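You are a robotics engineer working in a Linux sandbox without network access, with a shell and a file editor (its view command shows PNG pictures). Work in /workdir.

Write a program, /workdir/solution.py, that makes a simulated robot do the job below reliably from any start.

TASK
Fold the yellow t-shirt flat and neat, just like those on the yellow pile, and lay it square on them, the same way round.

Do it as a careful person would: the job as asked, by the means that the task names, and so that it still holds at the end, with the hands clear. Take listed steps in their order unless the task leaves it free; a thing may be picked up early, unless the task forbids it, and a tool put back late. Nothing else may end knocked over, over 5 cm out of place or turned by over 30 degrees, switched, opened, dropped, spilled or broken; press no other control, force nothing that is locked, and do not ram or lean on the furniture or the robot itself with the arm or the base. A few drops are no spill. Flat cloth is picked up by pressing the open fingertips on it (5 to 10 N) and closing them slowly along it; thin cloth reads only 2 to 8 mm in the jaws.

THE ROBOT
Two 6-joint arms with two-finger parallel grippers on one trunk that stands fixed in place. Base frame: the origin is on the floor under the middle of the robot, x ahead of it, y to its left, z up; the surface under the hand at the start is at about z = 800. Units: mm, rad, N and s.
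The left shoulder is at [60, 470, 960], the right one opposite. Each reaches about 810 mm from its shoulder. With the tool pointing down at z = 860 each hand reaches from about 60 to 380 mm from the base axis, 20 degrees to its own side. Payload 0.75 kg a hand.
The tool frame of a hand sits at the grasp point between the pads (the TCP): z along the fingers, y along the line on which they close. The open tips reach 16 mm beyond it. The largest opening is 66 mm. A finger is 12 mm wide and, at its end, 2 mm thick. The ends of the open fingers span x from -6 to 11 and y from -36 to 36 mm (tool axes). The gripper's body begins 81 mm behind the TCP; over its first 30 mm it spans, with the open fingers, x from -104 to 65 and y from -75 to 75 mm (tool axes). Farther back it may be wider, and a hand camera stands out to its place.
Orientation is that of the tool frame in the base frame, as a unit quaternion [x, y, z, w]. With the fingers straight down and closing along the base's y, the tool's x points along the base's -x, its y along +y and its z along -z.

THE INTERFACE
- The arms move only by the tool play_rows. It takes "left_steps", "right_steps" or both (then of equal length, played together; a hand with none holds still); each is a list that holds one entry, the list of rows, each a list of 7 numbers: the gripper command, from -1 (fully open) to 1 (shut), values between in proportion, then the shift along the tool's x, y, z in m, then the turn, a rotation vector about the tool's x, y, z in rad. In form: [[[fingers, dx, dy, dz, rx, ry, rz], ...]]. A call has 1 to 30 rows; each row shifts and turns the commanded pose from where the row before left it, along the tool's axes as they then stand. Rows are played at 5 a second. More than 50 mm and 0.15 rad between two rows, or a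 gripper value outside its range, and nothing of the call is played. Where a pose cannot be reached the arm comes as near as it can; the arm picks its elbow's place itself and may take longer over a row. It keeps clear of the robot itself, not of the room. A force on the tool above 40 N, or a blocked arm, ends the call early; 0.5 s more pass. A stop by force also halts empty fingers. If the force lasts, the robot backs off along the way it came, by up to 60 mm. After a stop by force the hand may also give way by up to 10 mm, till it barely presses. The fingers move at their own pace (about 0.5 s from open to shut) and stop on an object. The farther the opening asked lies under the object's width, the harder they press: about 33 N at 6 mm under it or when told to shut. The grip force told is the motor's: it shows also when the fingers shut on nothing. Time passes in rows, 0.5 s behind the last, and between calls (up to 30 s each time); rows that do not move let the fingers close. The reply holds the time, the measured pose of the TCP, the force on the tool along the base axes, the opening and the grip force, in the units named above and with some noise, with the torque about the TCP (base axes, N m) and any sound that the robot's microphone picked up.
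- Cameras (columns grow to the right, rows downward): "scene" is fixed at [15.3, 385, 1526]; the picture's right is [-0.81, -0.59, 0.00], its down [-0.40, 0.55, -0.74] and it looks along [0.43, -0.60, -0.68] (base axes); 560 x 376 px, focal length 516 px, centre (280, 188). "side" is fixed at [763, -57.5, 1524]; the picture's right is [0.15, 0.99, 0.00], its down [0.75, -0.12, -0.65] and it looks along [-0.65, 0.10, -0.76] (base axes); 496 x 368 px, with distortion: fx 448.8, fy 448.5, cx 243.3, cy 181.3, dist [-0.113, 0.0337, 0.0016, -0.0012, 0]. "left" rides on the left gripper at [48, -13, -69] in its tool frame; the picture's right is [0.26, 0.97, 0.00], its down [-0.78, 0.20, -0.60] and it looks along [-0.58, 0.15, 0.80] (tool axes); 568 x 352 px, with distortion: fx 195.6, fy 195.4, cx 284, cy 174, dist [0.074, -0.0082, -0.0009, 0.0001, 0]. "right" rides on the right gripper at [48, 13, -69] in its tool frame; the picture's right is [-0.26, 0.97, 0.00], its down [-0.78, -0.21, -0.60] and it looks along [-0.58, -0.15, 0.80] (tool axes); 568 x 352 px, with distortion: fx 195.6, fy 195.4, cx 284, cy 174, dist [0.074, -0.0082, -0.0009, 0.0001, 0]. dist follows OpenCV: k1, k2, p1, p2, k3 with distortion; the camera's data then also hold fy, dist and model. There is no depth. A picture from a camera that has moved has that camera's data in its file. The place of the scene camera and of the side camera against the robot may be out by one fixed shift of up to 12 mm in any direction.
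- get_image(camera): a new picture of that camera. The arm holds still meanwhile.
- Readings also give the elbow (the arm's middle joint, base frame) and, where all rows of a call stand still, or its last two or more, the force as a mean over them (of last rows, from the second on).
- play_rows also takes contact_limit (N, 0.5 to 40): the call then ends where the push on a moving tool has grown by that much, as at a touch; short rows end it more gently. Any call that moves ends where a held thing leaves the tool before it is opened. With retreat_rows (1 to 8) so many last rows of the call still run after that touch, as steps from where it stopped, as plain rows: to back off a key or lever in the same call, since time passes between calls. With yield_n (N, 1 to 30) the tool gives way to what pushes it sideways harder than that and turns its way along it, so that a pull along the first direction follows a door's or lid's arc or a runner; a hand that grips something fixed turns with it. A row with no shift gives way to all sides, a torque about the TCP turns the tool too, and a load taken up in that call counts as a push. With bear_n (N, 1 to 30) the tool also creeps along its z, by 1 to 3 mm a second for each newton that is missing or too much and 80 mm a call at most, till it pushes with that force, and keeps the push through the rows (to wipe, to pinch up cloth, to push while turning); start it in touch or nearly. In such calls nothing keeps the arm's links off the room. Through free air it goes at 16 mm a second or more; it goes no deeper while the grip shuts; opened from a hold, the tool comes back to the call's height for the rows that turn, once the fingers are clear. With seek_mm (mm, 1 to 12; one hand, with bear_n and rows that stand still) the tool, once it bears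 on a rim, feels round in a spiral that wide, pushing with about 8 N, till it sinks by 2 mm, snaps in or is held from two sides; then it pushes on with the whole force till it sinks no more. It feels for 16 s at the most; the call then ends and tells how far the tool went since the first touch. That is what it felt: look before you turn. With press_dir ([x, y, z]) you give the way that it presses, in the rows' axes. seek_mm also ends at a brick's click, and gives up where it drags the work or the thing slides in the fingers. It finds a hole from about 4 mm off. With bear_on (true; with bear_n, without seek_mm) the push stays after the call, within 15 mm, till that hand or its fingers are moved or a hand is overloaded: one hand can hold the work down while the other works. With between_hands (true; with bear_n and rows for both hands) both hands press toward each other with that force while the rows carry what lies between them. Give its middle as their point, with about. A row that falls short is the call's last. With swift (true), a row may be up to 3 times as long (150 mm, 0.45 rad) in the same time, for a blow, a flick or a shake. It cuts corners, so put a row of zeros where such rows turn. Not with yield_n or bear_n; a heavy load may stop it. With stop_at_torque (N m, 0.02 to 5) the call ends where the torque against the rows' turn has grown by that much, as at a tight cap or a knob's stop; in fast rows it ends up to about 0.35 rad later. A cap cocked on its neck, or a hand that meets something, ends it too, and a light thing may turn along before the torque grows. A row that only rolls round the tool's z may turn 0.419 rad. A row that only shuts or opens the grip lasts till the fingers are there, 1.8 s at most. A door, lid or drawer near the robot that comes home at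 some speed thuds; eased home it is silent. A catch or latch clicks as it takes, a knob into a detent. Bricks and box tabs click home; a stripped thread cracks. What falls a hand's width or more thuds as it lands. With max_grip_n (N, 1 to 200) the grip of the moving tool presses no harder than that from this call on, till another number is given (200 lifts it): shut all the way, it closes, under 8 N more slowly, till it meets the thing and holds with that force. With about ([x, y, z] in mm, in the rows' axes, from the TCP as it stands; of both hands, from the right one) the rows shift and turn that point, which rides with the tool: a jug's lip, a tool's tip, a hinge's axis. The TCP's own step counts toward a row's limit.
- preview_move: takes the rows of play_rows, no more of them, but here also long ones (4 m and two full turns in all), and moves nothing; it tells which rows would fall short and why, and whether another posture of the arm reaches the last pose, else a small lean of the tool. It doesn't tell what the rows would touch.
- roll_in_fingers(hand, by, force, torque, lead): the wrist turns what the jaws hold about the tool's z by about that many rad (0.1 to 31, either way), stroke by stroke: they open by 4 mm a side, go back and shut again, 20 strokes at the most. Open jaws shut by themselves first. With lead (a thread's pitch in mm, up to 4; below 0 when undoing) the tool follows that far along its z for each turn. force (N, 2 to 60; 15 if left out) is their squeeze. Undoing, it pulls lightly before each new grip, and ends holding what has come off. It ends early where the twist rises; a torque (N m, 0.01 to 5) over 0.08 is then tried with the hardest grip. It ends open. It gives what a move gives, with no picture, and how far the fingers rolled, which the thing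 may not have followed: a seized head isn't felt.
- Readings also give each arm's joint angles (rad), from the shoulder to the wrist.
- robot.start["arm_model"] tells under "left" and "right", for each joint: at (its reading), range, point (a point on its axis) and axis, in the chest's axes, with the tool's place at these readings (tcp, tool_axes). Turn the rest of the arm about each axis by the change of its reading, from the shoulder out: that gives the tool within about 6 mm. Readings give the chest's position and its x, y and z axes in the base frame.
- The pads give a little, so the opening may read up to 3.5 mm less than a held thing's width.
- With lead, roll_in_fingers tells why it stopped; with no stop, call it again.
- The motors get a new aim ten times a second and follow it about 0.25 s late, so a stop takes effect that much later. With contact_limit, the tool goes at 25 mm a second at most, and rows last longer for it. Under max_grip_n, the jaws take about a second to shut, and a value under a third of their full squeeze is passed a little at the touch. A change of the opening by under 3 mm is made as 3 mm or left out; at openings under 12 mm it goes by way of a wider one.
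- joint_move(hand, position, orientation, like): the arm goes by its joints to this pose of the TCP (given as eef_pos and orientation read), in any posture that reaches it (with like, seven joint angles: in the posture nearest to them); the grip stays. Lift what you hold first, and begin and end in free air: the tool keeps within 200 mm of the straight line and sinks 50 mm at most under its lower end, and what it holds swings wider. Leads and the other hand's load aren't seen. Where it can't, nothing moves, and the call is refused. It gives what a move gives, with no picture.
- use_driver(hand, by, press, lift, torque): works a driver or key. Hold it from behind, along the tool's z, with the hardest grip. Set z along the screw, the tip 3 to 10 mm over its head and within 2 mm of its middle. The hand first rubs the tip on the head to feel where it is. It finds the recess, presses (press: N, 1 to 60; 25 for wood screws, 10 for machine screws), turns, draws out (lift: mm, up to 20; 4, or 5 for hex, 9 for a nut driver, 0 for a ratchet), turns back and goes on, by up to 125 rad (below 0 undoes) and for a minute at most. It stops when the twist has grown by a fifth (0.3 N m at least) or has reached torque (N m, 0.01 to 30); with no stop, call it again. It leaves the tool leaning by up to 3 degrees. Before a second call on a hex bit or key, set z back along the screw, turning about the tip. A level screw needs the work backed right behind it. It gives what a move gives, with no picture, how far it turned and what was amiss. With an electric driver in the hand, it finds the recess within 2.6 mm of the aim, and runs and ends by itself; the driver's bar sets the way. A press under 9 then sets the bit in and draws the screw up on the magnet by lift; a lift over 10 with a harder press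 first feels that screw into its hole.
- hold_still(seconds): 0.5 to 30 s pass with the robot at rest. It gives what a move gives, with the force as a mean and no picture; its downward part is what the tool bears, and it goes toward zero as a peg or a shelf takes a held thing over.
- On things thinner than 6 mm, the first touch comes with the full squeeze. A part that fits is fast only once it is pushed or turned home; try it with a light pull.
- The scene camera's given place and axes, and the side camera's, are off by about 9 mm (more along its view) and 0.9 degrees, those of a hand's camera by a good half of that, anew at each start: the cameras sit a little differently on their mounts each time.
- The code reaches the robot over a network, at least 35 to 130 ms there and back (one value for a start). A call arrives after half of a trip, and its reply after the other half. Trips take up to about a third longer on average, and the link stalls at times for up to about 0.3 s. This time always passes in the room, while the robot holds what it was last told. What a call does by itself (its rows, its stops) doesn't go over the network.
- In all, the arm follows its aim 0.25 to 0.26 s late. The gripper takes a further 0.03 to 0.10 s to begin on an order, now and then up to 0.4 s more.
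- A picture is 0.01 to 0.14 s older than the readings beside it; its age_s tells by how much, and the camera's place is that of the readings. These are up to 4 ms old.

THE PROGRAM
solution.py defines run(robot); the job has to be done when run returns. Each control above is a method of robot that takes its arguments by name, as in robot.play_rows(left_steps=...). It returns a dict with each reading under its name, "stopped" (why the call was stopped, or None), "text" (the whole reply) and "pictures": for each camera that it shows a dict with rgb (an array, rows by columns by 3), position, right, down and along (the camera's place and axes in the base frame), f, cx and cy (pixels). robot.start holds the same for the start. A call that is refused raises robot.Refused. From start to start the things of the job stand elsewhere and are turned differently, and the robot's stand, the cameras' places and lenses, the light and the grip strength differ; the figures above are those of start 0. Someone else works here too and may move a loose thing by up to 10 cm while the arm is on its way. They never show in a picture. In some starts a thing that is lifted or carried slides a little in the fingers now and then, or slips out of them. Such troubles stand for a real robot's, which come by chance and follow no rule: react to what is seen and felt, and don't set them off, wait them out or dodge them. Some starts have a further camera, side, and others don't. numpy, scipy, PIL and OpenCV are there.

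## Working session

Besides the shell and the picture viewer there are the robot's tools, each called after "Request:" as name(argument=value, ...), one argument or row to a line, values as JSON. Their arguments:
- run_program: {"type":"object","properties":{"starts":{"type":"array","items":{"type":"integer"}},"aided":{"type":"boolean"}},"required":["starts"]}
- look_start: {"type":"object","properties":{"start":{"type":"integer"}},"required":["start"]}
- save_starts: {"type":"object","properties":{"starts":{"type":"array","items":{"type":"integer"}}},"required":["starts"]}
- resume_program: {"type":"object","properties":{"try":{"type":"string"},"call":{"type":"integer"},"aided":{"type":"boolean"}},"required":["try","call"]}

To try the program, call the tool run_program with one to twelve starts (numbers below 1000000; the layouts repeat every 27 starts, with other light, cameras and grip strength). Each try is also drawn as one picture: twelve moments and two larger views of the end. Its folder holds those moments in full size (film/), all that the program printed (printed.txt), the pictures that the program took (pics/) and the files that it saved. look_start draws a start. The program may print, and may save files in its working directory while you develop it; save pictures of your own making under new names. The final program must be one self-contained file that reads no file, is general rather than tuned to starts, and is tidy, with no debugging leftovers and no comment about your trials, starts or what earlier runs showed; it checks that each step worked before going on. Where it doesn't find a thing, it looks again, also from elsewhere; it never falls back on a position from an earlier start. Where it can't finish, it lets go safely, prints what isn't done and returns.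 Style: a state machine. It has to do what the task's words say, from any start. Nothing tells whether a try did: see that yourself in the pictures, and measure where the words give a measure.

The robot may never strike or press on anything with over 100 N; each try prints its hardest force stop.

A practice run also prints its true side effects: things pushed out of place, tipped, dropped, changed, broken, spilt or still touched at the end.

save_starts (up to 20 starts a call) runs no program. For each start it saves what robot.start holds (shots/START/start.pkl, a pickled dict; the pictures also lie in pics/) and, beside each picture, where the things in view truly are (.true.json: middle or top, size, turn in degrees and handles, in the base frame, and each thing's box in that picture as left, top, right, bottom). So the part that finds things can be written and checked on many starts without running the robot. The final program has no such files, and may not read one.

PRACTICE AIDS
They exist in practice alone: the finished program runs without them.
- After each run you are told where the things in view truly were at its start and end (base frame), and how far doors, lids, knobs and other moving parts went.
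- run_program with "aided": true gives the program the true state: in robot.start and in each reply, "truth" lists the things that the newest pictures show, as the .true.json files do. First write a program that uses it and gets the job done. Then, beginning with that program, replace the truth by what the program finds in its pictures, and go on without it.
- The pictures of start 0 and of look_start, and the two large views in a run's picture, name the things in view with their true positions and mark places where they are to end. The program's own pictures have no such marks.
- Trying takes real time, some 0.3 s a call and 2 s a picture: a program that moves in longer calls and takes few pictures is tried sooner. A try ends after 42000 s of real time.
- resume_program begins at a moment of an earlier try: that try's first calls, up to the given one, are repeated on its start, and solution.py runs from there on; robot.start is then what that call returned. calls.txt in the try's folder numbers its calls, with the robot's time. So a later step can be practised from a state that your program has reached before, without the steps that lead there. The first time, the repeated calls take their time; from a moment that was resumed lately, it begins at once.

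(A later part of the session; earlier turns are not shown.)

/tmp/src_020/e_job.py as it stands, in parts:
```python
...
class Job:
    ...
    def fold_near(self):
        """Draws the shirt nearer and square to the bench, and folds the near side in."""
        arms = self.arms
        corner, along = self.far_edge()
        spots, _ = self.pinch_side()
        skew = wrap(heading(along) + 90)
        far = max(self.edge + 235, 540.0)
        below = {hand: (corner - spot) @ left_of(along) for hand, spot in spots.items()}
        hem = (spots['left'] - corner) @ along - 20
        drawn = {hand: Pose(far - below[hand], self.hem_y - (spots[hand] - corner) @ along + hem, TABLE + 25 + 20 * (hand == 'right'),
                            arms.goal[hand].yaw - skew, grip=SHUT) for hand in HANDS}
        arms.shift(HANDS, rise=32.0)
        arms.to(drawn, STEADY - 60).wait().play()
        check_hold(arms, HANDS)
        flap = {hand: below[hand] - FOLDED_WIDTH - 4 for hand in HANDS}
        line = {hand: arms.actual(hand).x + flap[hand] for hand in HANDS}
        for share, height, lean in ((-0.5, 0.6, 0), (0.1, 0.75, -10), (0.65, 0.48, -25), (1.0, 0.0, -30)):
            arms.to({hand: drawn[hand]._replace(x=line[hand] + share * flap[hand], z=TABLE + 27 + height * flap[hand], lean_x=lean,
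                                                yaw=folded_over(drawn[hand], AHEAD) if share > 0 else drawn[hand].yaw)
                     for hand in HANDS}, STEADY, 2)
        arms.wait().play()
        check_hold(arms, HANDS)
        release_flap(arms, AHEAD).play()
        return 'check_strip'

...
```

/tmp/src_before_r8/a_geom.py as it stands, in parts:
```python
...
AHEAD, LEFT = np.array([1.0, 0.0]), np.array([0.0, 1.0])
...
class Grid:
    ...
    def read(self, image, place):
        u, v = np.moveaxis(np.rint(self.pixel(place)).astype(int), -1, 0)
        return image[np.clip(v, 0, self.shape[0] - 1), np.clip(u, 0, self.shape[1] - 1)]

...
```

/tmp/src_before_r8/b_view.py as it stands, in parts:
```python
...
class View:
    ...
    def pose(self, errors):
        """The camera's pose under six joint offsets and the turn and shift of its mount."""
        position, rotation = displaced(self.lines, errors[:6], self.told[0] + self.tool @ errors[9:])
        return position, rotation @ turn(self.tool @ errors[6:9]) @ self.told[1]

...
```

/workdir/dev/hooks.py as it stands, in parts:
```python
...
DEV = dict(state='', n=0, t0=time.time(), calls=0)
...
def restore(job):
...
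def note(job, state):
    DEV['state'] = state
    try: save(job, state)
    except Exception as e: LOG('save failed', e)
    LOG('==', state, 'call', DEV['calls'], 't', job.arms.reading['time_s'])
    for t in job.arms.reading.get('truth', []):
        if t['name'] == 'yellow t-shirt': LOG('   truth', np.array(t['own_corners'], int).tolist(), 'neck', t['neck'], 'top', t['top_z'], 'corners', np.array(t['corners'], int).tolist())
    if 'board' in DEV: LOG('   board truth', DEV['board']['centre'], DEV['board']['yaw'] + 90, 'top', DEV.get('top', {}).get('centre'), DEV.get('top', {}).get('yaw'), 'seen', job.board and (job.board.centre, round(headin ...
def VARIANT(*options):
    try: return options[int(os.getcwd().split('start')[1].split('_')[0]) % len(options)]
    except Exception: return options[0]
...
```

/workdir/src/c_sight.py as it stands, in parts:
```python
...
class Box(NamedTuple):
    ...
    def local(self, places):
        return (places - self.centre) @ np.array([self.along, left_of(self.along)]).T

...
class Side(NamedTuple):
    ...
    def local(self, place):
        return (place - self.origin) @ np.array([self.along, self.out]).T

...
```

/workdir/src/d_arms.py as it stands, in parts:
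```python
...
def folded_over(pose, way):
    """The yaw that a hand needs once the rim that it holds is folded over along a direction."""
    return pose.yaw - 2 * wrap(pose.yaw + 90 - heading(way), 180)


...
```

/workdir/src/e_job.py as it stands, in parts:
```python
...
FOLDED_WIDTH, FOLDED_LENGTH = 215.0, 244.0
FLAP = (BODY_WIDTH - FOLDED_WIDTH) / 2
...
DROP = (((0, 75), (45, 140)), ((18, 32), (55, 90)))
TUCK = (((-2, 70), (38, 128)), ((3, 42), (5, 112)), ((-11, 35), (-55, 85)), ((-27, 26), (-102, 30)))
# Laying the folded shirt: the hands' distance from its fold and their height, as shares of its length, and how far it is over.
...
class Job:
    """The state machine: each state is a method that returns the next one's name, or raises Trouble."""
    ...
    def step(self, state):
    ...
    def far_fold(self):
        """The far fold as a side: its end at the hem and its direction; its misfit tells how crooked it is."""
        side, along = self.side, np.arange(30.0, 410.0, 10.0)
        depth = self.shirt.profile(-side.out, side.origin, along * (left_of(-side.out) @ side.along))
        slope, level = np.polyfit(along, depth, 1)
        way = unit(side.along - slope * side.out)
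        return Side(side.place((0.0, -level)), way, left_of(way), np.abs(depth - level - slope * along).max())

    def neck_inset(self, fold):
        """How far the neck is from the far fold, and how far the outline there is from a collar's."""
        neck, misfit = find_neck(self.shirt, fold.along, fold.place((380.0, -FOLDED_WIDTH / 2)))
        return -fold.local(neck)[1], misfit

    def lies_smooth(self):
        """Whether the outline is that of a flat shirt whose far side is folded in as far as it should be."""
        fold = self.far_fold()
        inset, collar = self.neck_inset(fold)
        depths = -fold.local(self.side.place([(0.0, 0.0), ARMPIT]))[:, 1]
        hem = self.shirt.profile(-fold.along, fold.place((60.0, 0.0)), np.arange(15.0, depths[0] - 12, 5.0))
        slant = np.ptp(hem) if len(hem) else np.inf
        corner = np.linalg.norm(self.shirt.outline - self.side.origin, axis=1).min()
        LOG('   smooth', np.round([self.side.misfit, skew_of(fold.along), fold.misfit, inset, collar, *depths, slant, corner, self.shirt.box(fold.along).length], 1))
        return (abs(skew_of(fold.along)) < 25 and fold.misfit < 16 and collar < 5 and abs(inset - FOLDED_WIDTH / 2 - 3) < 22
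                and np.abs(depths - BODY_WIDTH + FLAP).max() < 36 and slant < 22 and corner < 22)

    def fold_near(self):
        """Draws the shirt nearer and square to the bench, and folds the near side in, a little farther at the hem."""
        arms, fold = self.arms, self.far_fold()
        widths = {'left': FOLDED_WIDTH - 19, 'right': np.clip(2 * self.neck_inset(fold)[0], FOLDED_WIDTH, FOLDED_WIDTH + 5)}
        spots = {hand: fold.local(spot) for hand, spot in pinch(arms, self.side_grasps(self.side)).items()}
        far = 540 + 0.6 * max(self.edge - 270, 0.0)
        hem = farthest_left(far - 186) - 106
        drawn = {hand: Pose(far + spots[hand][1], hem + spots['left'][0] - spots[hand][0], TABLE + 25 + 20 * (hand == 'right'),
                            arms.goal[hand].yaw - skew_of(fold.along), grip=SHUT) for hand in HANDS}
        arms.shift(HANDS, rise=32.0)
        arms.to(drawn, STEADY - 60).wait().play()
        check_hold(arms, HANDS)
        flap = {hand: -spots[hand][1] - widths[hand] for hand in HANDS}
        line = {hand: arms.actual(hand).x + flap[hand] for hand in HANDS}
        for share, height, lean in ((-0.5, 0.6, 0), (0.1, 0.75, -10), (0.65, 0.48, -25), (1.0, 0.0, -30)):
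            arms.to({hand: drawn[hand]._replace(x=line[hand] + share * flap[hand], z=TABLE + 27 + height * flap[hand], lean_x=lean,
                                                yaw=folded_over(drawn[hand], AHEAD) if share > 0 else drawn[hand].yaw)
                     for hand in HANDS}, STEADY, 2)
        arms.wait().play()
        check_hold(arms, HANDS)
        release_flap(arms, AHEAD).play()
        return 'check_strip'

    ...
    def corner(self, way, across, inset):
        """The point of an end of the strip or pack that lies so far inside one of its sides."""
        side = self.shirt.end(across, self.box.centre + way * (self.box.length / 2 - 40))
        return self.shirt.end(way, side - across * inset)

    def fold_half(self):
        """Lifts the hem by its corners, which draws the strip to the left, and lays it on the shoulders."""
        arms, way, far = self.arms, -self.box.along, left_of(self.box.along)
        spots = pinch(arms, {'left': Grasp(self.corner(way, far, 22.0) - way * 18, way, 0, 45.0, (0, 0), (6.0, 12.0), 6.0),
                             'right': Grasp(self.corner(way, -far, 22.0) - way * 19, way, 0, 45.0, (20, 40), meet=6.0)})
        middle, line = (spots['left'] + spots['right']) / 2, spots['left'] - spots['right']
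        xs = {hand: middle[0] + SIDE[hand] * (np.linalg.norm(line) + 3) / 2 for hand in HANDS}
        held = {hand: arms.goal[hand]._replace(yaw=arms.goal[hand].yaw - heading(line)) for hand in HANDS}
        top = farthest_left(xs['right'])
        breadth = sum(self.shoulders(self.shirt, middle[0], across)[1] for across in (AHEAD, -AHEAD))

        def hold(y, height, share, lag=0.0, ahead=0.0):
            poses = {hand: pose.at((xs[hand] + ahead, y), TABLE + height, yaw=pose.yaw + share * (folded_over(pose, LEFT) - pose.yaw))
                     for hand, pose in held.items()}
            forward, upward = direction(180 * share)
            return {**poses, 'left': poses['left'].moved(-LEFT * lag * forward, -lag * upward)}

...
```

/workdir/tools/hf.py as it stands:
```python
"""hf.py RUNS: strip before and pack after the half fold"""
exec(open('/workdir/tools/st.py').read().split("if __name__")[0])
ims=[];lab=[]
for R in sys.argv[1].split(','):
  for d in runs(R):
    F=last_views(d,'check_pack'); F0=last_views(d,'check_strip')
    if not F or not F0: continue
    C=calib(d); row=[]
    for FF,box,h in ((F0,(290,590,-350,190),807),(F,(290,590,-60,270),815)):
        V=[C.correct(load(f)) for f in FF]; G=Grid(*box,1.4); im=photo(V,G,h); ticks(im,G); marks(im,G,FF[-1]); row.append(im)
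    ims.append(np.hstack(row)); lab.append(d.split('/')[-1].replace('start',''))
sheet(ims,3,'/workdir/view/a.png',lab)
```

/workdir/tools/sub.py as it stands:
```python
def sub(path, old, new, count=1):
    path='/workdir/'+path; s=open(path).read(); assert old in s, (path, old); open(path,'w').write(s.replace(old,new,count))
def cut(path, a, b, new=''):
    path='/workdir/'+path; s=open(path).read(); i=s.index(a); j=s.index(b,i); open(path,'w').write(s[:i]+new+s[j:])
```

View /workdir/view/a.png

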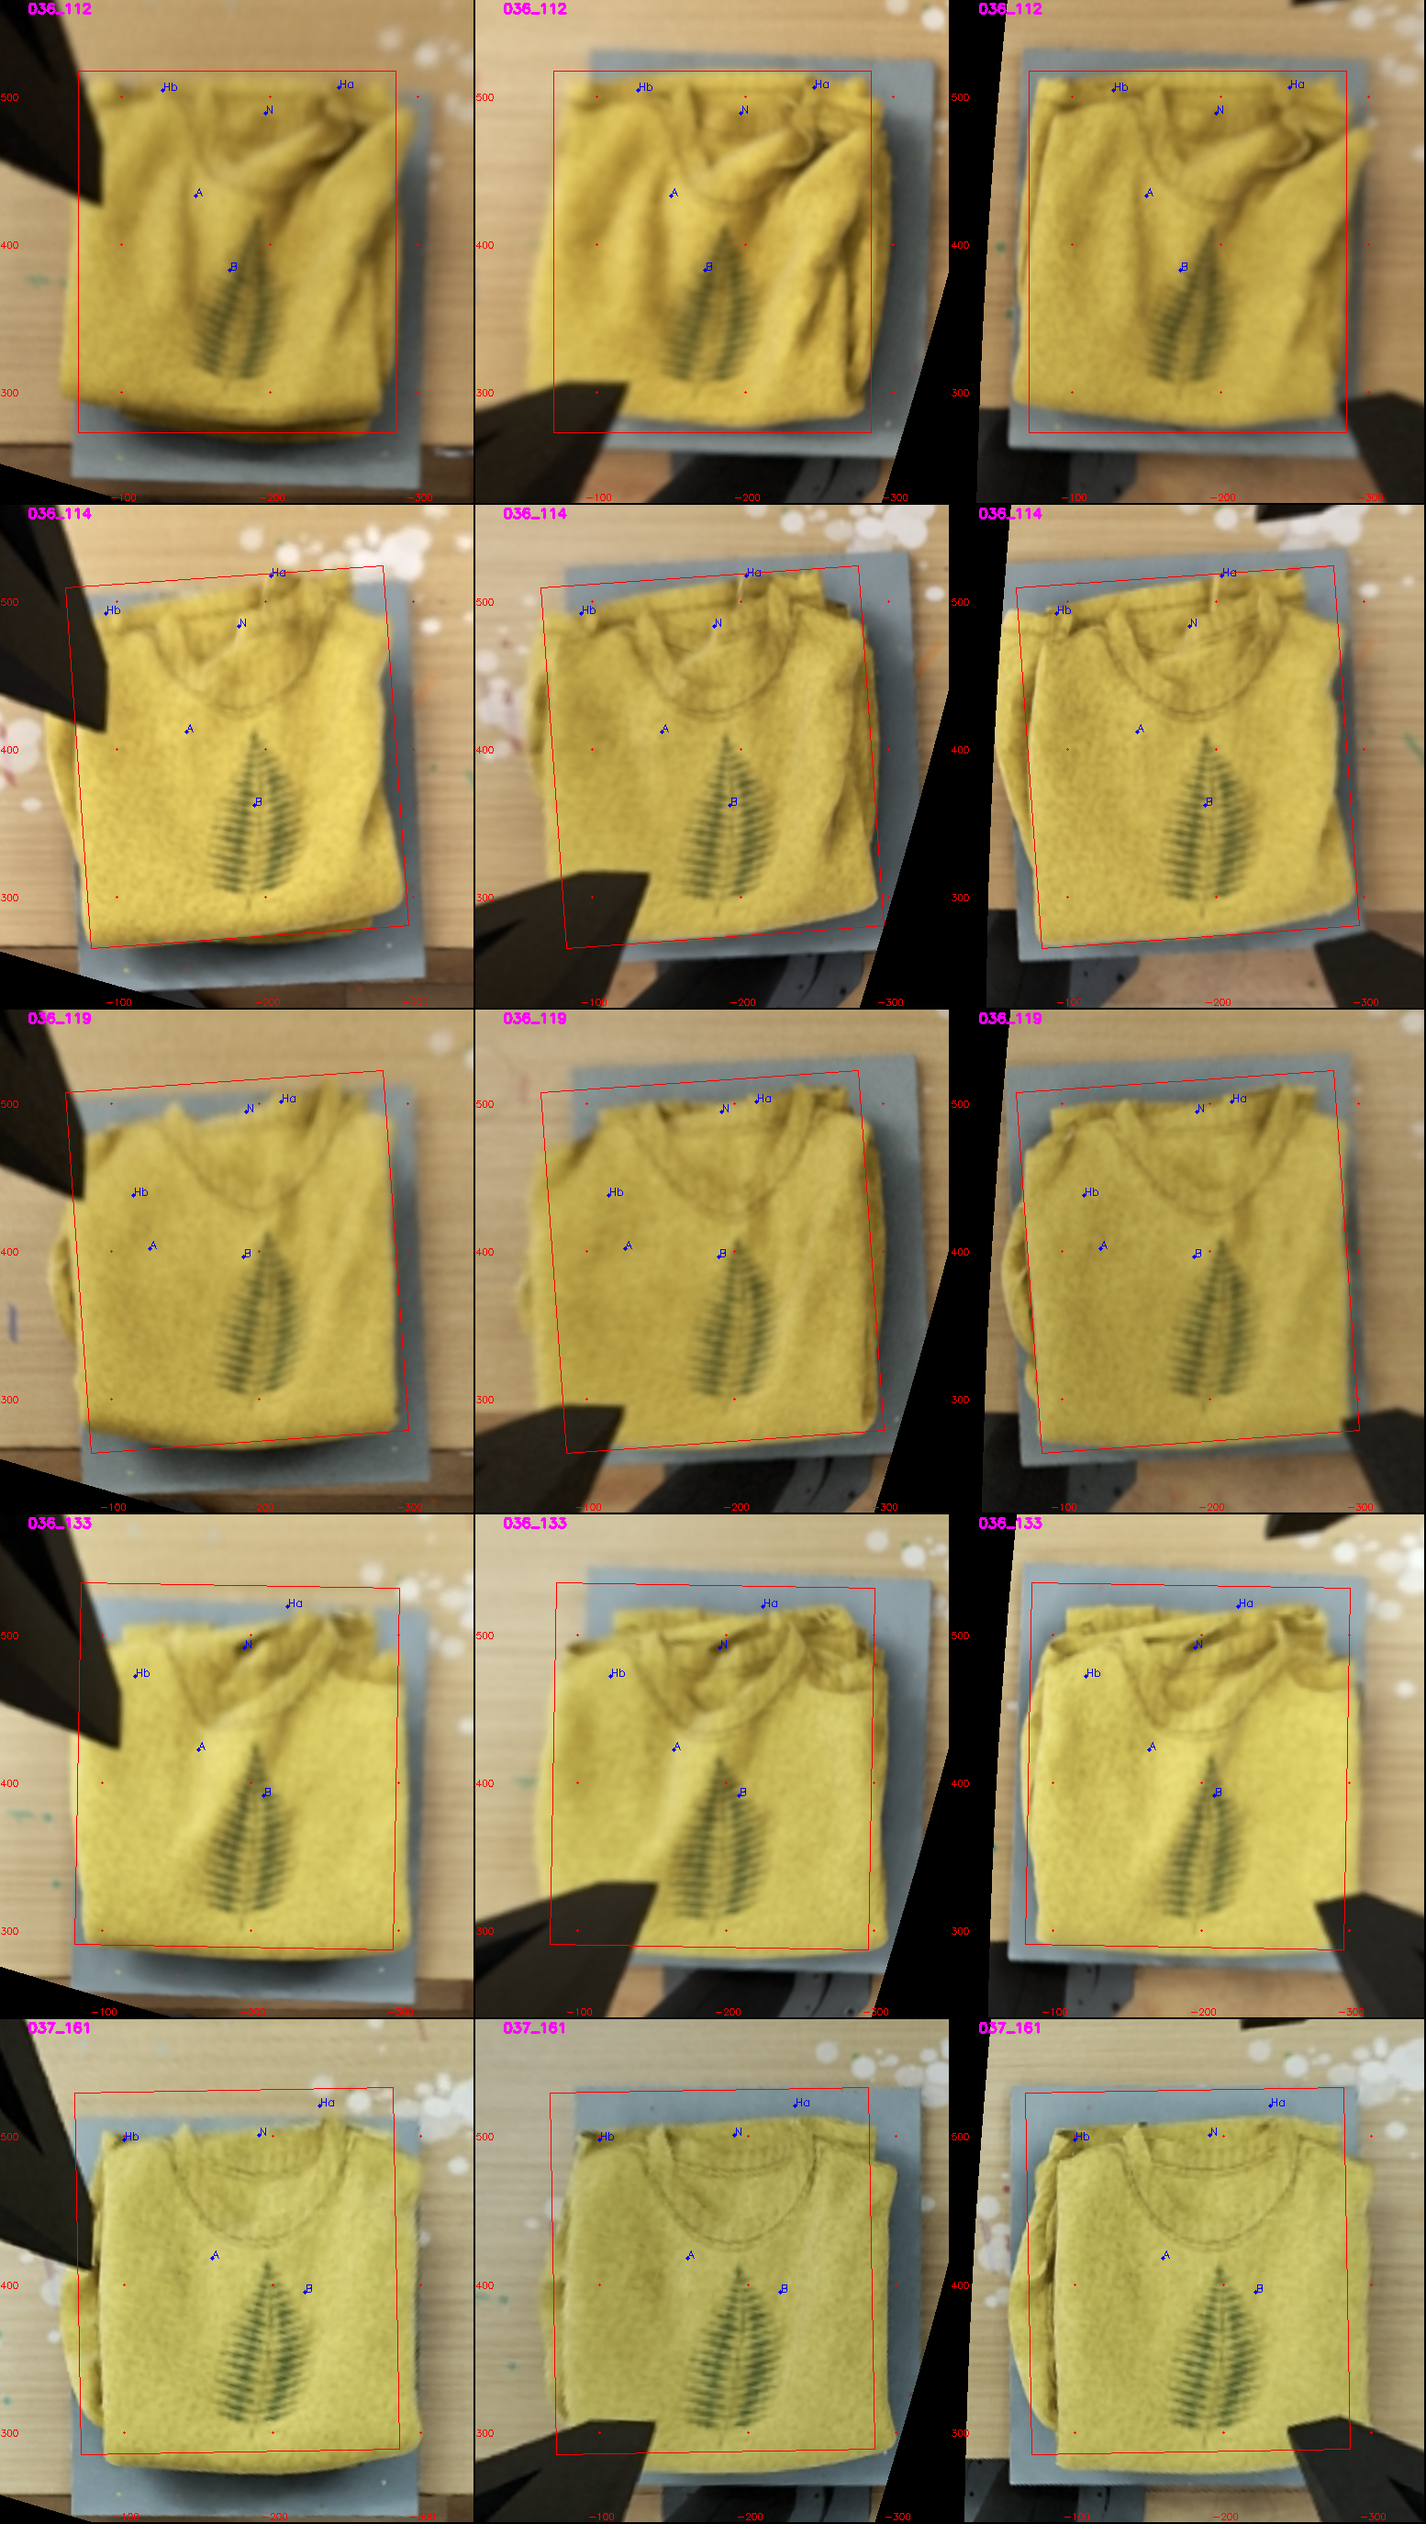

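```bash
cd /workdir; for r in runs/036_start112 runs/036_start114 runs/036_start119 runs/036_start122 runs/036_start133 runs/032_start86 runs/027_start8[2-9] runs/027_start9* runs/027_start101; do grep -q "^== fold_half" $r/log.txt || continue; echo $r;  awk '/^== fold_half/{n++} n==1' $r/log.txt | awk '/^== fold_half/,/^== check_pack/' | grep -E "^      (r |peek)|^   truth" | sed -e 's/err=.*open/open/' -e 's/\], \[[0-9]*, -\?[0-9]*, [0-9]*\], \[[0-9]*, -\?[0-9]*, [0-9]*\]\] neck.*/]/' | sed -n '1p;4,10p' | tr -s ' ' | tr '\n' '|' ; echo; done
```

```text
runs/036_start112
 truth [[411, 155, 817], [483, 135, 810]| r [361, 148, 799, 32, 36, 22] open=3.6 | r [357, 235, 1115, 0, 52, 61] open=3.3 | peek truth [[379, 212, 1110], [482, 237, 1105]| r [357, 105, 935, -20, 36, 22] open=3.2 | peek truth [[381, 76, 913], [479, 118, 917]| r [367, 35, 852, -34, 36, 22] open=3.2 | peek truth [[380, 27, 813], [491, 45, 842]|
runs/036_start114
 truth [[399, 154, 815], [477, 138, 815]| r [361, 147, 793, 40, 28, 23] open=3.8 | r [358, 235, 1115, 0, 45, 64] open=2.2 | peek truth [[392, 233, 1124], [474, 224, 1118]| r [358, 105, 935, -27, 28, 23] open=2.2 | peek truth [[385, 86, 936], [478, 102, 935]| r [368, 39, 852, -45, 28, 23] open=2.2 | peek truth [[383, 22, 834], [500, 20, 838]|
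runs/036_start119
 truth [[421, 147, 826], [459, 155, 815]| r [371, 148, 799, 40, 32, 27] open=2.3 | r [368, 230, 1115, 0, 47, 62] open=2.0 | peek truth [[419, 221, 1100], [460, 227, 1124]| r [368, 100, 935, -24, 32, 27] open=2.0 | peek truth [[391, 95, 874], [469, 95, 938]| r [378, 36, 852, -40, 32, 27] open=2.0 | peek truth [[372, 60, 809], [485, 18, 857]|
runs/036_start122
 truth [[410, 163, 825], [473, 154, 816]| r [365, 147, 803, 31, 36, 22] open=2.4 | peek truth [[407, 175, 826], [485, 159, 821]| r [360, 234, 1115, 0, 52, 60] open=2.4 | peek truth [[411, 231, 1096], [473, 244, 1128]| r [360, 104, 935, -20, 36, 22] open=2.4 | peek truth [[392, 83, 896], [484, 113, 950]| r [360, 40, 852, -34, 36, 22] open=2.4 |
runs/036_start133
 truth [[418, 152, 818], [461, 140, 814]| r [364, 146, 798, 40, 28, 23] open=3.0 | r [360, 234, 1115, 0, 45, 64] open=2.2 | peek truth [[408, 219, 1107], [459, 231, 1116]| r [360, 104, 935, -24, 28, 23] open=2.2 | peek truth [[394, 77, 904], [465, 104, 936]| r [370, 32, 852, -40, 28, 23] open=2.2 | peek truth [[370, 25, 822], [484, 15, 855]|
runs/032_start86
 truth [[394, 154, 813], [473, 152, 809]| r [359, 142, 789, 30, 36, 21] open=3.2 | r [356, 235, 1115, 0, 53, 62] open=3.2 | peek truth [[384, 229, 1124], [477, 240, 1133]| r [356, 105, 935, -19, 36, 21] open=3.0 | peek truth [[383, 98, 938], [484, 114, 954]| r [355, 33, 852, -32, 36, 21] open=3.0 | peek truth [[374, 29, 835], [484, 32, 878]|
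runs/027_start82
 truth [[391, 146, 817], [452, 137, 815]| r [362, 132, 793, 30, 36, 21] open=5.4 | r [358, 234, 1115, 0, 54, 62] open=3.1 | r [358, 104, 925, -19, 36, 21] open=3.1 | r [363, 57, 848, -32, 36, 21] open=3.1 | r [363, 27, 936, -32, 36, 21] open=30.3 |
runs/027_start84
 truth [[440, 118, 808], [539, 101, 815]| r [414, 117, 798, 32, 31, 19] open=3.9 | r [410, 210, 1115, 0, 51, 58] open=3.6 | r [410, 80, 925, -19, 31, 19] open=3.4 | r [400, 25, 848, -32, 31, 19] open=3.4 | r [400, -5, 936, -32, 31, 19] open=30.5 |
runs/027_start86
 truth [[394, 154, 813], [473, 152, 809]| r [359, 133, 790, 30, 36, 21] open=4.8 | r [356, 235, 1115, 0, 53, 62] open=4.4 | r [356, 105, 925, -20, 36, 21] open=4.2 | r [346, 60, 848, -33, 36, 21] open=4.2 | r [346, 30, 936, -33, 36, 21] open=30.4 |
runs/027_start89
 truth [[407, 153, 817], [468, 149, 817]| r [361, 134, 793, 31, 36, 22] open=5.7 | r [358, 235, 1115, 0, 52, 61] open=3.0 | r [358, 105, 925, -19, 36, 22] open=2.7 | r [363, 50, 848, -32, 36, 22] open=2.7 | r [363, 20, 936, -32, 36, 22] open=29.7 |
runs/027_start91
 truth [[411, 140, 809], [507, 137, 812]| r [382, 131, 799, 31, 36, 22] open=3.1 | r [378, 226, 1115, 0, 53, 60] open=2.9 | r [378, 96, 925, -19, 36, 22] open=2.9 | r [376, 47, 848, -32, 36, 22] open=2.9 | r [376, 17, 936, -32, 36, 22] open=29.9 |
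runs/027_start99
 truth [[370, 150, 831], [489, 134, 811]| r [378, 133, 795, 30, 36, 21] open=4.6 | r [374, 227, 1115, 0, 54, 59] open=1.9 | r [374, 97, 925, -19, 36, 21] open=1.9 | r [384, 30, 848, -32, 36, 21] open=1.9 | r [384, 0, 936, -32, 36, 21] open=30.0 |
runs/027_start101
 truth [[377, 148, 811], [484, 127, 810]| r [352, 132, 791, 31, 31, 18] open=4.0 | r [348, 239, 1115, 0, 49, 63] open=3.8 | r [348, 109, 925, -21, 31, 18] open=3.8 | r [352, 62, 848, -34, 31, 18] open=3.8 | r [352, 32, 936, -34, 31, 18] open=29.8 |
```

```bash
cd /workdir; export OMP_NUM_THREADS=1; cp src/e_job.py /tmp/e_job_037.py; cat > /tmp/p.py <<'EOF'
exec(open('/workdir/tools/sub.py').read())
J='src/e_job.py'
sub(J,"((-11, 35), (-55, 85)), ((-27, 26), (-102, 30)))","((-15, 36), (-55, 85)), ((-35, 26), (-102, 30)))")
sub(J,"slant < 22 and corner","slant < 28 and corner")
sub(J,'''        """Draws the shirt nearer and square to the bench, and folds the near side in, a little farther at the hem."""
        arms, fold = self.arms, self.far_fold()
        widths = {'left': FOLDED_WIDTH - 19, 'right': np.clip(2 * self.neck_inset(fold)[0], FOLDED_WIDTH, FOLDED_WIDTH + 5)}
''','''        """Draws the shirt nearer and square to the bench, and folds the near side in."""
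        arms, fold = self.arms, self.far_fold()
        widths = {'left': np.clip(-fold.local(self.side.origin)[1] - FLAP + 2, FOLDED_WIDTH - 15, FOLDED_WIDTH + 3),
                  'right': np.clip(2 * self.neck_inset(fold)[0], FOLDED_WIDTH, FOLDED_WIDTH + 5)}
''')
sub(J,"self.corner(way, -far, 22.0) - way * 19","self.corner(way, -far, 28.0) - way * 19")
sub(J,"yaw=pose.yaw + share * (folded_over(pose, LEFT) - pose.yaw))","yaw=pose.yaw + min(share, VARIANT(0.5, 1.0)) * (folded_over(pose, LEFT) - pose.yaw))")
EOF
python3 /tmp/p.py; cat > dev/r10.py <<'EOF'
def run(robot):
    job = Job(robot)
    aided = 'truth' in robot.start
    state = restore(job) or 'calibrate'
    while state != 'done':
        t = job.arms.reading['time_s']
        DEV['peek'] = aided and state in ('fold_half', 'stack', 'fold_near')
        if aided and (t > 250 and state in ('pick_up', 'lay_flat', 'cross', 'clear_pile') or job.troubles > 4 or t > 430):
            print('dev stop'); break
        last, state = state, job.step(state)
    note(job, state)
EOF
tools/build.sh r10; timeout 550 python3 tools/dry.py dev/d3.py 2>&1 | tail -12 | cut -c1-200; tools/build.sh r10
```

```text
built
['pick_up 12 >trail', 'trail 3 >take_tail', 'take_tail 11 >spread', 'spread 7 >assess', 'assess 2 >cross', 'assess 1 >cross', 'cross 5 >spread', 'spread 7 >assess', 'assess 2 >lay_flat', 'lay_flat 17 
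320
   board [ 411. -556.   -3.]
   board [ 393. -207.   -3.]
   board [ 463. -468.   21.]
   board [ 487. -573.   -7.]
['pick_up 13 >trail', 'trail 3 >take_tail', 'take_tail 11 >spread', 'spread 7 >assess', 'assess 2 >cross', 'assess 1 >cross', 'cross 5 >spread', 'spread 7 >assess', 'assess 2 >lay_flat', 'lay_flat 17 
370
   board [ 455. -570.    0.]
   board [ 420. -233.    0.]
   board [ 480. -574.    8.]
['pick_up 13 >trail', 'trail 3 >take_tail', 'take_tail 11 >spread', 'spread 7 >assess', 'assess 2 >cross', 'assess 1 >cross', 'cross 5 >spread', 'spread 7 >assess', 'assess 2 >lay_flat', 'lay_flat 16 
built
```

Request:
run_program(
  starts=[165,202,177,178,179,184,185,172],
  aided=true,
)

```text
start 165: the program ran to its end; ended at 308 s after 185 calls; force stops 0; side effects: none; picture: runs/038_start165/film.png
truly, at the start (base frame, mm): yellow t-shirt middle [624.0, -256.0, 832.0], its own corners (two of the hem, then the upper outer ends) [[609.0, -197.0, 801.0], [651.0, -252.0, 801.0], [604.0, -361.0, 804.0], [586.0, -280.0, 801.0]], the middle of its top edge [590.0, -267.0, 859.0], 18% lying open; unstapled canvas middle [520.0, 400.0, 810.0], turned 90.0 degrees
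truly, at the end (base frame, mm): yellow t-shirt middle [501.0, 75.0, 833.0], its own corners (two of the hem, then the upper outer ends) [[493.0, 126.0, 802.0], [459.0, 84.0, 801.0], [577.0, 116.0, 843.0], [535.0, 111.0, 826.0]], the middle of its top edge [620.0, 77.0, 802.0], 19% lying open
truly, parts that move: staple gun lever turns from 0 (shut) to 22 (open) degrees: -0 at the start, -0 to -0 on the way, -0 at the end; hair dryer switch turns from -12 (shut) to 12 (open) degrees: -12 at the start, -12 to -12 on the way, -12 at the end; sharpener button slides from 0 (shut) to 4 (open) mm: -0 at the start, -0 to -0 on the way, -0 at the end; shavings tray slides from 0 (shut) to 55 (open) mm: 0 at the start, 0 to 0 on the way, 0 at the end
13 calibrate | 34 pick_up | 37 trail | 49 take_tail | 60 spread | 62 assess | 68 cross | 80 spread | 82 assess | 100 lay_flat | 102 assess | 120 lay_flat | 125 assess | 138 fold_near | 142 check_strip | 158 fold_half | 162 check_pack | 210 fetch_pile | 238 stack | 247 inspect | 279 clear_pile | 304 put_back | 307 assess | dev stop

start 202: the program ran to its end; ended at 163 s after 114 calls; force stops 1, the hardest at 40 N; side effects: none; picture: runs/038_start202/film.png
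truly, at the start (base frame, mm): yellow t-shirt middle [481.0, -196.0, 832.0], its own corners (two of the hem, then the upper outer ends) [[481.0, -135.0, 801.0], [508.0, -199.0, 801.0], [435.0, -292.0, 804.0], [438.0, -210.0, 801.0]], the middle of its top edge [445.0, -199.0, 859.0], 18% lying open; unstapled canvas middle [420.0, 400.0, 810.0], turned 90.0 degrees
truly, at the end (base frame, mm): yellow t-shirt middle [481.0, -196.0, 832.0], its own corners (two of the hem, then the upper outer ends) [[481.0, -135.0, 801.0], [508.0, -199.0, 801.0], [435.0, -292.0, 804.0], [438.0, -210.0, 801.0]], the middle of its top edge [445.0, -199.0, 859.0], 18% lying open; folded yellow t-shirt middle [468.0, -679.0, 840.0], turned -90.0 degrees; shirt board middle [467.0, -686.0, 804.0], turned -91.0 degrees; folded yellow t-shirt middle [466.0, -688.0, 819.0], turned -92.0 degrees; unstapled canvas middle [420.0, 400.0, 810.0], turned 90.0 degrees; dish of linseed oil middle [890.0, -480.0, 811.0], turned 90.0 degrees; staple gun lever middle [631.0, 421.0, 937.0], turned to -0.0 degrees (shut 0.0, open 22.0); paint dish middle [900.0, -600.0, 811.0], turned 90.0 degrees; grinding slab middle [940.0, -300.0, 805.0], turned 92.0 degrees; staple gun middle [646.0, 423.0, 852.0], turned -172.0 degrees; glass muller middle [990.0, -480.0, 851.0], turned 90.0 degrees
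truly, parts that move: staple gun lever turns from 0 (shut) to 22 (open) degrees: -0 at the start, -0 to 20.7 on the way, -0 at the end; hair dryer switch turns from -12 (shut) to 12 (open) degrees: -12 at the start, -12 to -12 on the way, -12 at the end
13 calibrate | pick_up: the fingers catch no cloth
44 pick_up | 47 recover | 51 assess | pick_up: the fingers catch no cloth
76 pick_up | 80 recover | 84 assess | pick_up: the fingers catch no cloth
109 pick_up | 112 recover | 117 assess | pick_up: the fingers catch no cloth
142 pick_up | 145 recover | 149 assess | pick_up: stopped in row 3 (right hand): the force on the tool passed its limit at 40 N (the readings are from after the stop); the commanded pose is now the measured one
163 pick_up | dev stop

start 177: the program ran to its end; ended at 263 s after 165 calls; force stops 0; side effects: none; picture: runs/038_start177/film.png
truly, at the start (base frame, mm): yellow t-shirt middle [493.0, -157.0, 832.0], its own corners (two of the hem, then the upper outer ends) [[471.0, -100.0, 801.0], [519.0, -150.0, 801.0], [484.0, -264.0, 804.0], [457.0, -186.0, 801.0]], the middle of its top edge [460.0, -172.0, 859.0], 18% lying open; unstapled canvas middle [420.0, 500.0, 810.0], turned 90.0 degrees
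truly, at the end (base frame, mm): yellow t-shirt middle [579.0, -59.0, 807.0], its own corners (two of the hem, then the upper outer ends) [[446.0, 184.0, 802.0], [652.0, 127.0, 816.0], [678.0, -203.0, 823.0], [310.0, -170.0, 801.0]], the middle of its top edge [586.0, -244.0, 802.0], 75% lying open
truly, parts that move: staple gun lever turns from 0 (shut) to 22 (open) degrees: -0 at the start, -0 to -0 on the way, -0 at the end; hair dryer switch turns from -12 (shut) to 12 (open) degrees: -12 at the start, -12 to -12 on the way, -12 at the end
13 calibrate | 32 pick_up | 36 trail | 47 take_tail | 56 spread | 58 assess | 64 cross | 75 spread | 77 assess | 95 lay_flat | 97 assess | 115 lay_flat | 120 assess | 136 lay_flat | 141 assess | 158 lay_flat | 163 assess | 179 lay_flat | 184 assess | 200 lay_flat | 205 assess | 213 pick_up | 217 trail | 229 take_tail | 241 spread | 243 assess | 260 lay_flat | 263 assess | dev stop

start 178: the program ran to its end; ended at 274 s after 178 calls; force stops 0; side effects: none; picture: runs/038_start178/film.png
truly, at the start (base frame, mm): yellow t-shirt middle [481.0, -172.0, 832.0], its own corners (two of the hem, then the upper outer ends) [[453.0, -118.0, 801.0], [506.0, -162.0, 801.0], [485.0, -278.0, 804.0], [449.0, -204.0, 801.0]], the middle of its top edge [450.0, -191.0, 859.0], 18% lying open
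truly, at the end (base frame, mm): yellow t-shirt middle [420.0, 77.0, 830.0], its own corners (two of the hem, then the upper outer ends) [[401.0, 145.0, 804.0], [381.0, 52.0, 801.0], [513.0, 103.0, 837.0], [434.0, 103.0, 812.0]], the middle of its top edge [519.0, 41.0, 815.0], 19% lying open; unstapled canvas middle [420.0, 500.0, 810.0], turned 90.0 degrees
truly, parts that move: staple gun lever turns from 0 (shut) to 22 (open) degrees: -0 at the start, -0 to -0 on the way, -0 at the end; hair dryer switch turns from -12 (shut) to 12 (open) degrees: -12 at the start, -12 to -12 on the way, -12 at the end; sharpener button slides from 0 (shut) to 4 (open) mm: -0 at the start, -0 to -0 on the way, -0 at the end; shavings tray slides from 0 (shut) to 55 (open) mm: 0 at the start, 0 to 0 on the way, 0 at the end
13 calibrate | 32 pick_up | 36 trail | 47 take_tail | 58 spread | 62 assess | 69 cross | 81 spread | 83 assess | 101 lay_flat | 104 assess | 121 lay_flat | 126 assess | 138 fold_near | 142 check_strip | 158 fold_half | 162 check_pack | 186 fetch_pile | 213 stack | 222 inspect | 253 clear_pile | 268 put_back | 274 assess | dev stop

start 179: the program ran to its end; ended at 233 s after 153 calls; force stops 0; side effects: none; picture: runs/038_start179/film.png
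truly, at the start (base frame, mm): yellow t-shirt middle [467.0, -202.0, 832.0], its own corners (two of the hem, then the upper outer ends) [[459.0, -141.0, 801.0], [494.0, -201.0, 801.0], [435.0, -304.0, 804.0], [426.0, -221.0, 801.0]], the middle of its top edge [432.0, -209.0, 859.0], 18% lying open; unstapled canvas middle [420.0, 450.0, 810.0], turned 90.0 degrees
truly, at the end (base frame, mm): yellow t-shirt middle [470.0, -590.0, 862.0], its own corners (two of the hem, then the upper outer ends) [[583.0, -504.0, 863.0], [586.0, -599.0, 861.0], [517.0, -545.0, 862.0], [473.0, -629.0, 861.0]], the middle of its top edge [583.0, -577.0, 863.0], 28% lying open; unstapled canvas middle [420.0, 450.0, 810.0], turned 90.0 degrees; folded yellow t-shirt middle [478.0, -599.0, 840.0], turned -81.0 degrees; folded yellow t-shirt middle [480.0, -601.0, 819.0], turned -84.0 degrees; shirt board middle [478.0, -605.0, 804.0], turned -83.0 degrees; staple gun lever middle [625.0, 477.0, 937.0], turned to -0.0 degrees (shut 0.0, open 22.0)
truly, parts that move: staple gun lever turns from 0 (shut) to 22 (open) degrees: -0 at the start, -0 to -0 on the way, -0 at the end; hair dryer switch turns from -12 (shut) to 12 (open) degrees: -12 at the start, -12 to -12 on the way, -12 at the end; sharpener button slides from 0 (shut) to 4 (open) mm: -0 at the start, -0 to -0 on the way, -0 at the end
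13 calibrate | 33 pick_up | 36 trail | 48 take_tail | 57 spread | 59 assess | 65 cross | 77 spread | 79 assess | 97 lay_flat | 99 assess | 116 lay_flat | 121 assess | 133 fold_near | 138 check_strip | 154 fold_half | 158 check_pack | 181 fetch_pile | 209 stack | 218 inspect | The shirt lies folded on the pile.
233 put_back |

start 184: the program ran to its end; ended at 246 s after 164 calls; force stops 0; side effects: none; picture: runs/038_start184/film.png
truly, at the start (base frame, mm): yellow t-shirt middle [476.0, -218.0, 832.0], its own corners (two of the hem, then the upper outer ends) [[463.0, -159.0, 801.0], [503.0, -215.0, 801.0], [452.0, -322.0, 804.0], [436.0, -241.0, 801.0]], the middle of its top edge [441.0, -229.0, 859.0], 18% lying open
truly, at the end (base frame, mm): yellow t-shirt middle [467.0, -607.0, 865.0], its own corners (two of the hem, then the upper outer ends) [[565.0, -530.0, 865.0], [595.0, -603.0, 865.0], [493.0, -574.0, 867.0], [446.0, -632.0, 866.0]], the middle of its top edge [568.0, -601.0, 868.0], 28% lying open; unstapled canvas middle [420.0, 450.0, 810.0], turned 90.0 degrees; folded yellow t-shirt middle [476.0, -614.0, 840.0], turned -79.0 degrees; folded yellow t-shirt middle [479.0, -616.0, 819.0], turned -81.0 degrees; shirt board middle [476.0, -621.0, 804.0], turned -80.0 degrees; staple gun lever middle [625.0, 478.0, 937.0], turned to -0.0 degrees (shut 0.0, open 22.0)
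truly, parts that move: staple gun lever turns from 0 (shut) to 22 (open) degrees: -0 at the start, -0 to -0 on the way, -0 at the end; hair dryer switch turns from -12 (shut) to 12 (open) degrees: -12 at the start, -12 to -12 on the way, -12 at the end; sharpener button slides from 0 (shut) to 4 (open) mm: -0 at the start, -0 to -0 on the way, -0 at the end; shavings tray slides from 0 (shut) to 55 (open) mm: 0 at the start, 0 to 0 on the way, 0 at the end
13 calibrate | 33 pick_up | 37 trail | 48 take_tail | 57 spread | 62 assess | 69 cross | 80 spread | 85 assess | 101 lay_flat | 104 assess | 120 lay_flat | 125 assess | 137 fold_near | 142 check_strip | 157 fold_half | 161 check_pack | 194 fetch_pile | 221 stack | 230 inspect | The shirt lies folded on the pile.
246 put_back |

start 185: the program ran to its end; ended at 249 s after 160 calls; force stops 0; side effects: none; picture: runs/038_start185/film.png
truly, at the start (base frame, mm): yellow t-shirt middle [458.0, -274.0, 832.0], its own corners (two of the hem, then the upper outer ends) [[454.0, -214.0, 801.0], [485.0, -275.0, 801.0], [420.0, -374.0, 804.0], [416.0, -291.0, 801.0]], the middle of its top edge [423.0, -280.0, 859.0], 18% lying open; unstapled canvas middle [420.0, 400.0, 810.0], turned 90.0 degrees; staple gun lever middle [625.0, 427.0, 937.0], turned to -0.0 degrees (shut 0.0, open 22.0)
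truly, at the end (base frame, mm): yellow t-shirt middle [483.0, -659.0, 863.0], its own corners (two of the hem, then the upper outer ends) [[594.0, -562.0, 857.0], [621.0, -671.0, 862.0], [512.0, -620.0, 860.0], [477.0, -680.0, 856.0]], the middle of its top edge [588.0, -652.0, 862.0], 29% lying open; unstapled canvas middle [420.0, 400.0, 810.0], turned 90.0 degrees; folded yellow t-shirt middle [501.0, -669.0, 840.0], turned -75.0 degrees; folded yellow t-shirt middle [504.0, -671.0, 819.0], turned -78.0 degrees; shirt board middle [502.0, -676.0, 804.0], turned -76.0 degrees; staple gun lever middle [625.0, 427.0, 937.0], turned to -0.0 degrees (shut 0.0, open 22.0)
truly, parts that move: staple gun lever turns from 0 (shut) to 22 (open) degrees: -0 at the start, -0 to -0 on the way, -0 at the end; hair dryer switch turns from -12 (shut) to 12 (open) degrees: -12 at the start, -12 to -12 on the way, -12 at the end; top plan chest drawer slides from 0 (shut) to 613 (open) mm: 0 at the start, 0 to 0 on the way, 0 at the end; sharpener button slides from 0 (shut) to 4 (open) mm: -0 at the start, -0 to -0 on the way, -0 at the end; shavings tray slides from 0 (shut) to 55 (open) mm: 0 at the start, 0 to 0 on the way, 0 at the end
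13 calibrate | 34 pick_up | 37 trail | 49 take_tail | 60 spread | 62 assess | 68 cross | 80 spread | 82 assess | 100 lay_flat | 102 assess | 119 lay_flat | 124 assess | 136 fold_near | 141 check_strip | 156 fold_half | 161 check_pack | 196 fetch_pile | 223 stack | 232 inspect | The shirt lies folded on the pile.
249 put_back |

start 172: the program ran to its end; ended at 261 s after 162 calls; force stops 0; side effects: none; picture: runs/038_start172/film.png
truly, at the start (base frame, mm): yellow t-shirt middle [487.0, -157.0, 832.0], its own corners (two of the hem, then the upper outer ends) [[483.0, -97.0, 801.0], [514.0, -158.0, 801.0], [449.0, -257.0, 804.0], [445.0, -175.0, 801.0]], the middle of its top edge [452.0, -163.0, 859.0], 18% lying open
truly, at the end (base frame, mm): yellow t-shirt middle [460.0, -618.0, 862.0], its own corners (two of the hem, then the upper outer ends) [[555.0, -569.0, 863.0], [591.0, -631.0, 866.0], [487.0, -572.0, 863.0], [470.0, -639.0, 859.0]], the middle of its top edge [565.0, -621.0, 866.0], 28% lying open; unstapled canvas middle [470.0, 450.0, 810.0], turned 90.0 degrees; folded yellow t-shirt middle [472.0, -631.0, 840.0], turned -80.0 degrees; folded yellow t-shirt middle [474.0, -632.0, 819.0], turned -83.0 degrees; shirt board middle [472.0, -637.0, 804.0], turned -81.0 degrees; staple gun lever middle [675.0, 477.0, 937.0], turned to -0.0 degrees (shut 0.0, open 22.0); staple gun middle [690.0, 480.0, 852.0], turned -170.0 degrees
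truly, parts that move: staple gun lever turns from 0 (shut) to 22 (open) degrees: -0 at the start, -0 to -0 on the way, -0 at the end; hair dryer switch turns from -12 (shut) to 12 (open) degrees: -12 at the start, -12 to -12 on the way, -12 at the end; sharpener button slides from 0 (shut) to 4 (open) mm: -0 at the start, -0 to -0 on the way, -0 at the end
14 calibrate | 34 pick_up | 38 trail | 50 take_tail | 59 spread | 61 assess | 68 cross | 80 spread | 82 assess | 100 lay_flat | 103 assess | 120 lay_flat | 125 assess | 138 fold_near | 142 check_strip | 159 fold_half | 163 check_pack | 207 fetch_pile | 235 stack | 244 inspect | The shirt lies folded on the pile.
261 put_back |
```

```bash
cd /workdir; export OMP_NUM_THREADS=1; for r in runs/038_start*; do echo $r; grep -E "^   (collar|square|smooth|inspect)" $r/log.txt | sed 's/Box(centre=array//g; s/np.float64//g; s/along=array//g' | cut -c1-230; awk '/^== fold_half/{n++} n==1' $r/log.txt | awk '/^== fold_half/,/^== check_pack/' | grep -E "^      (r |peek)|^   truth" | sed -e 's/err=.*open/open/' -e 's/\], \[[0-9]*, -\?[0-9]*, [0-9]*\], \[[0-9]*, -\?[0-9]*, [0-9]*\]\] neck.*/]/' | sed -n '1p;4,10p' | tr -s ' ' | tr '\n' '|' ; echo; done; python3 tools/hf.py 038
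```

```text
runs/038_start165
   smooth [  2.7   2.9   4.4 119.5   1.7 265.5 289.9  19.5  12.2 480. ]
   square [485.2 -95.8] [  4.8 480.5 228.5  88.6]
   collar -37.037844522135515 expected -45.037844522135515 side 130.0 ahead 22.0
   square [498.  90.] [  0. 252. 228.  90.]
   inspect 32 [-55.9   6.4] 0.073 ([ 426.3, -206. ]), ([1. , 0.1]), length=(231.56274347103505), width=(208.950830185569)) ([ 418.1, -190.4]), ([1. , 0.1]), length=(243.00310923435597), width=(239.3351371913413))
 truth [[453, 132, 821], [505, 117, 811]| r [419, 126, 799, 35, 35, 24] open=4.2 | r [416, 207, 1115, 0, 52, 58] open=3.9 | peek truth [[447, 181, 1105], [506, 209, 1107]| r [416, 77, 935, -21, 35, 24] open=3.9 | peek truth [[444, 49, 916], [506, 83, 927]| r [438, 15, 852, -34, 35, 24] open=3.9 | peek truth [[454, 7, 809], [536, 3, 844]|
runs/038_start172
   smooth [  2.7   3.6   8.9  92.5   1.3 263.5 280.8  20.9   3.5 480. ]
   square [468.  -91.6] [  3.3 480.2 225.4  86.8]
   collar -27.082484224808127 expected -37.08248422480813 side 129.99999999999994 ahead 22.999999999999943
   square [486.5  99.4] [  2.2 243.9 224.8  90.9]
   inspect 24 [-41.   -8.5] 0.091 ([ 392.6, -194.4]), ([1., 0.]), length=(230.91154086818062), width=(209.4383653896456)) ([ 391.2, -181.5]), ([1. , 0.1]), length=(242.9639735871809), width=(231.07063241838773))
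 truth [[433, 135, 817], [486, 119, 810]| r [403, 130, 794, 33, 35, 23] open=3.8 | r [401, 215, 1115, 0, 53, 59] open=3.6 | peek truth [[432, 204, 1118], [483, 207, 1121]| r [401, 85, 935, 0, 35, 23] open=3.6 | peek truth [[433, 67, 927], [495, 68, 935]| r [424, 25, 852, 0, 35, 23] open=3.6 | peek truth [[453, 7, 825], [512, 3, 858]|
runs/038_start177
   smooth [  2.7   2.8  14.1 104.5   1.4 226.3 274.6  37.5  25.3 457.9]
   smooth [  2.4   3.8  11.7 107.5   1.6 233.2 276.6  29.1  17.4 478. ]
   smooth [  3.5   5.2   7.3 113.5   0.9 229.1 276.9  15.8  48.5 473.6]

runs/038_start178
   smooth [  2.8   3.    9.4 116.5   1.1 274.7 295.8  22.3   6.8 484. ]
   square [435. -79.] [  0.  482.  226.   92.7]
   collar -15.877642319488018 expected -15.877642319488018 side 120.0 ahead 12.0
   square [440. 112.] [  0.  252.  228.   90.4]
   inspect 34 [-61.  -9.] 0.039 ([ 405. , -184.9]), ([ 1., -0.]), length=(234.0), width=(206.0)) ([ 402.6, -169.9]), ([ 1. , -0.1]), length=(247.27244286324577), width=(239.09253452812723))
 truth [[392, 154, 813], [459, 135, 816]| r [358, 150, 798, 40, 28, 23] open=3.0 | r [354, 236, 1115, 0, 45, 64] open=2.6 | peek truth [[383, 231, 1120], [456, 231, 1118]| r [354, 106, 935, 0, 28, 23] open=2.6 | peek truth [[382, 95, 936], [467, 92, 934]| r [366, 36, 852, 0, 28, 23] open=2.6 | peek truth [[389, 18, 837], [481, 17, 854]|
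runs/038_start179
   smooth [  2.5   3.2   7.8 113.5   1.3 270.4 293.9  17.5   1.9 484. ]
   square [433.  -79.2] [  1.4 486.8 220.3  89.2]
   collar -20.54136222500756 expected -16.54136222500756 side 118.0 ahead 13.0
   square [434. 111.] [  0.  262.  220.   89.9]
   inspect 19 [-50.3  -6.6] 0.078 ([ 391.6, -187.9]), ([1. , 0.1]), length=(231.25051982357422), width=(211.1569540530263)) ([ 390.2, -177.7]), ([1. , 0.1]), length=(242.71234233927544), width=(229.48867189882014))
 truth [[405, 151, 818], [454, 138, 817]| r [359, 146, 795, 31, 36, 22] open=3.4 | r [356, 235, 1115, 0, 52, 61] open=1.9 | peek truth [[392, 233, 1115], [442, 236, 1114]| r [356, 105, 935, -20, 36, 22] open=1.9 | peek truth [[391, 100, 931], [449, 103, 930]| r [369, 31, 852, -33, 36, 22] open=1.9 | peek truth [[369, 16, 829], [473, 17, 838]|
runs/038_start184
   smooth [  2.8   3.8  12.1  98.5   1.3 263.  281.9  20.3   7.7 475.9]
   square [435.7 -76. ] [  1.7 481.1 221.4  89.4]
   collar -10.675107011349724 expected -20.675107011349724 side 124.0 ahead 20.0
   square [446.3 118.4] [  6.1 244.1 224.2  91.7]
   inspect 20 [-34. -20.] 0.069 ([ 394. , -168.7]), ([ 1., -0.]), length=(228.0), width=(208.0)) ([ 396.2, -161.7]), ([1. , 0.1]), length=(240.21343443463854), width=(233.3107496834824))
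 truth [[390, 160, 817], [461, 140, 814]| r [368, 149, 798, 42, 27, 24] open=3.5 | r [366, 231, 1115, 0, 44, 62] open=3.2 | peek truth [[378, 233, 1126], [458, 225, 1123]| r [366, 101, 935, 0, 27, 24] open=3.2 | peek truth [[380, 102, 939], [462, 93, 936]| r [386, 41, 852, 0, 27, 24] open=3.2 | peek truth [[400, 40, 853], [493, 19, 851]|
runs/038_start185
   smooth [  2.3   3.4   5.8 104.5   1.2 271.3 289.6  17.2   6.4 478. ]
   square [436.4 -76.5] [  3.  477.9 226.8  91. ]
   collar -18.476940413146735 expected -20.476940413146735 side 115.99999999999994 ahead 6.999999999999943
   square [442. 107.] [  0.  242.  220.   92.9]
   inspect 28 [-68.9  -6.1] 0.085 ([ 392.4, -183.6]), ([1. , 0.1]), length=(230.15577664756893), width=(209.2688069746465)) ([ 387.6, -172.5]), ([1. , 0.1]), length=(243.89486667793193), width=(241.90075754699518))
 truth [[403, 147, 816], [474, 144, 816]| r [369, 146, 799, 33, 35, 23] open=4.0 | r [365, 232, 1115, 0, 52, 61] open=3.2 | peek truth [[397, 223, 1115], [475, 217, 1125]| r [365, 102, 935, -20, 35, 23] open=3.2 | peek truth [[387, 76, 933], [482, 89, 938]| r [372, 34, 852, -33, 35, 23] open=3.2 | peek truth [[379, 0, 845], [489, 14, 858]|
runs/038_start202
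```

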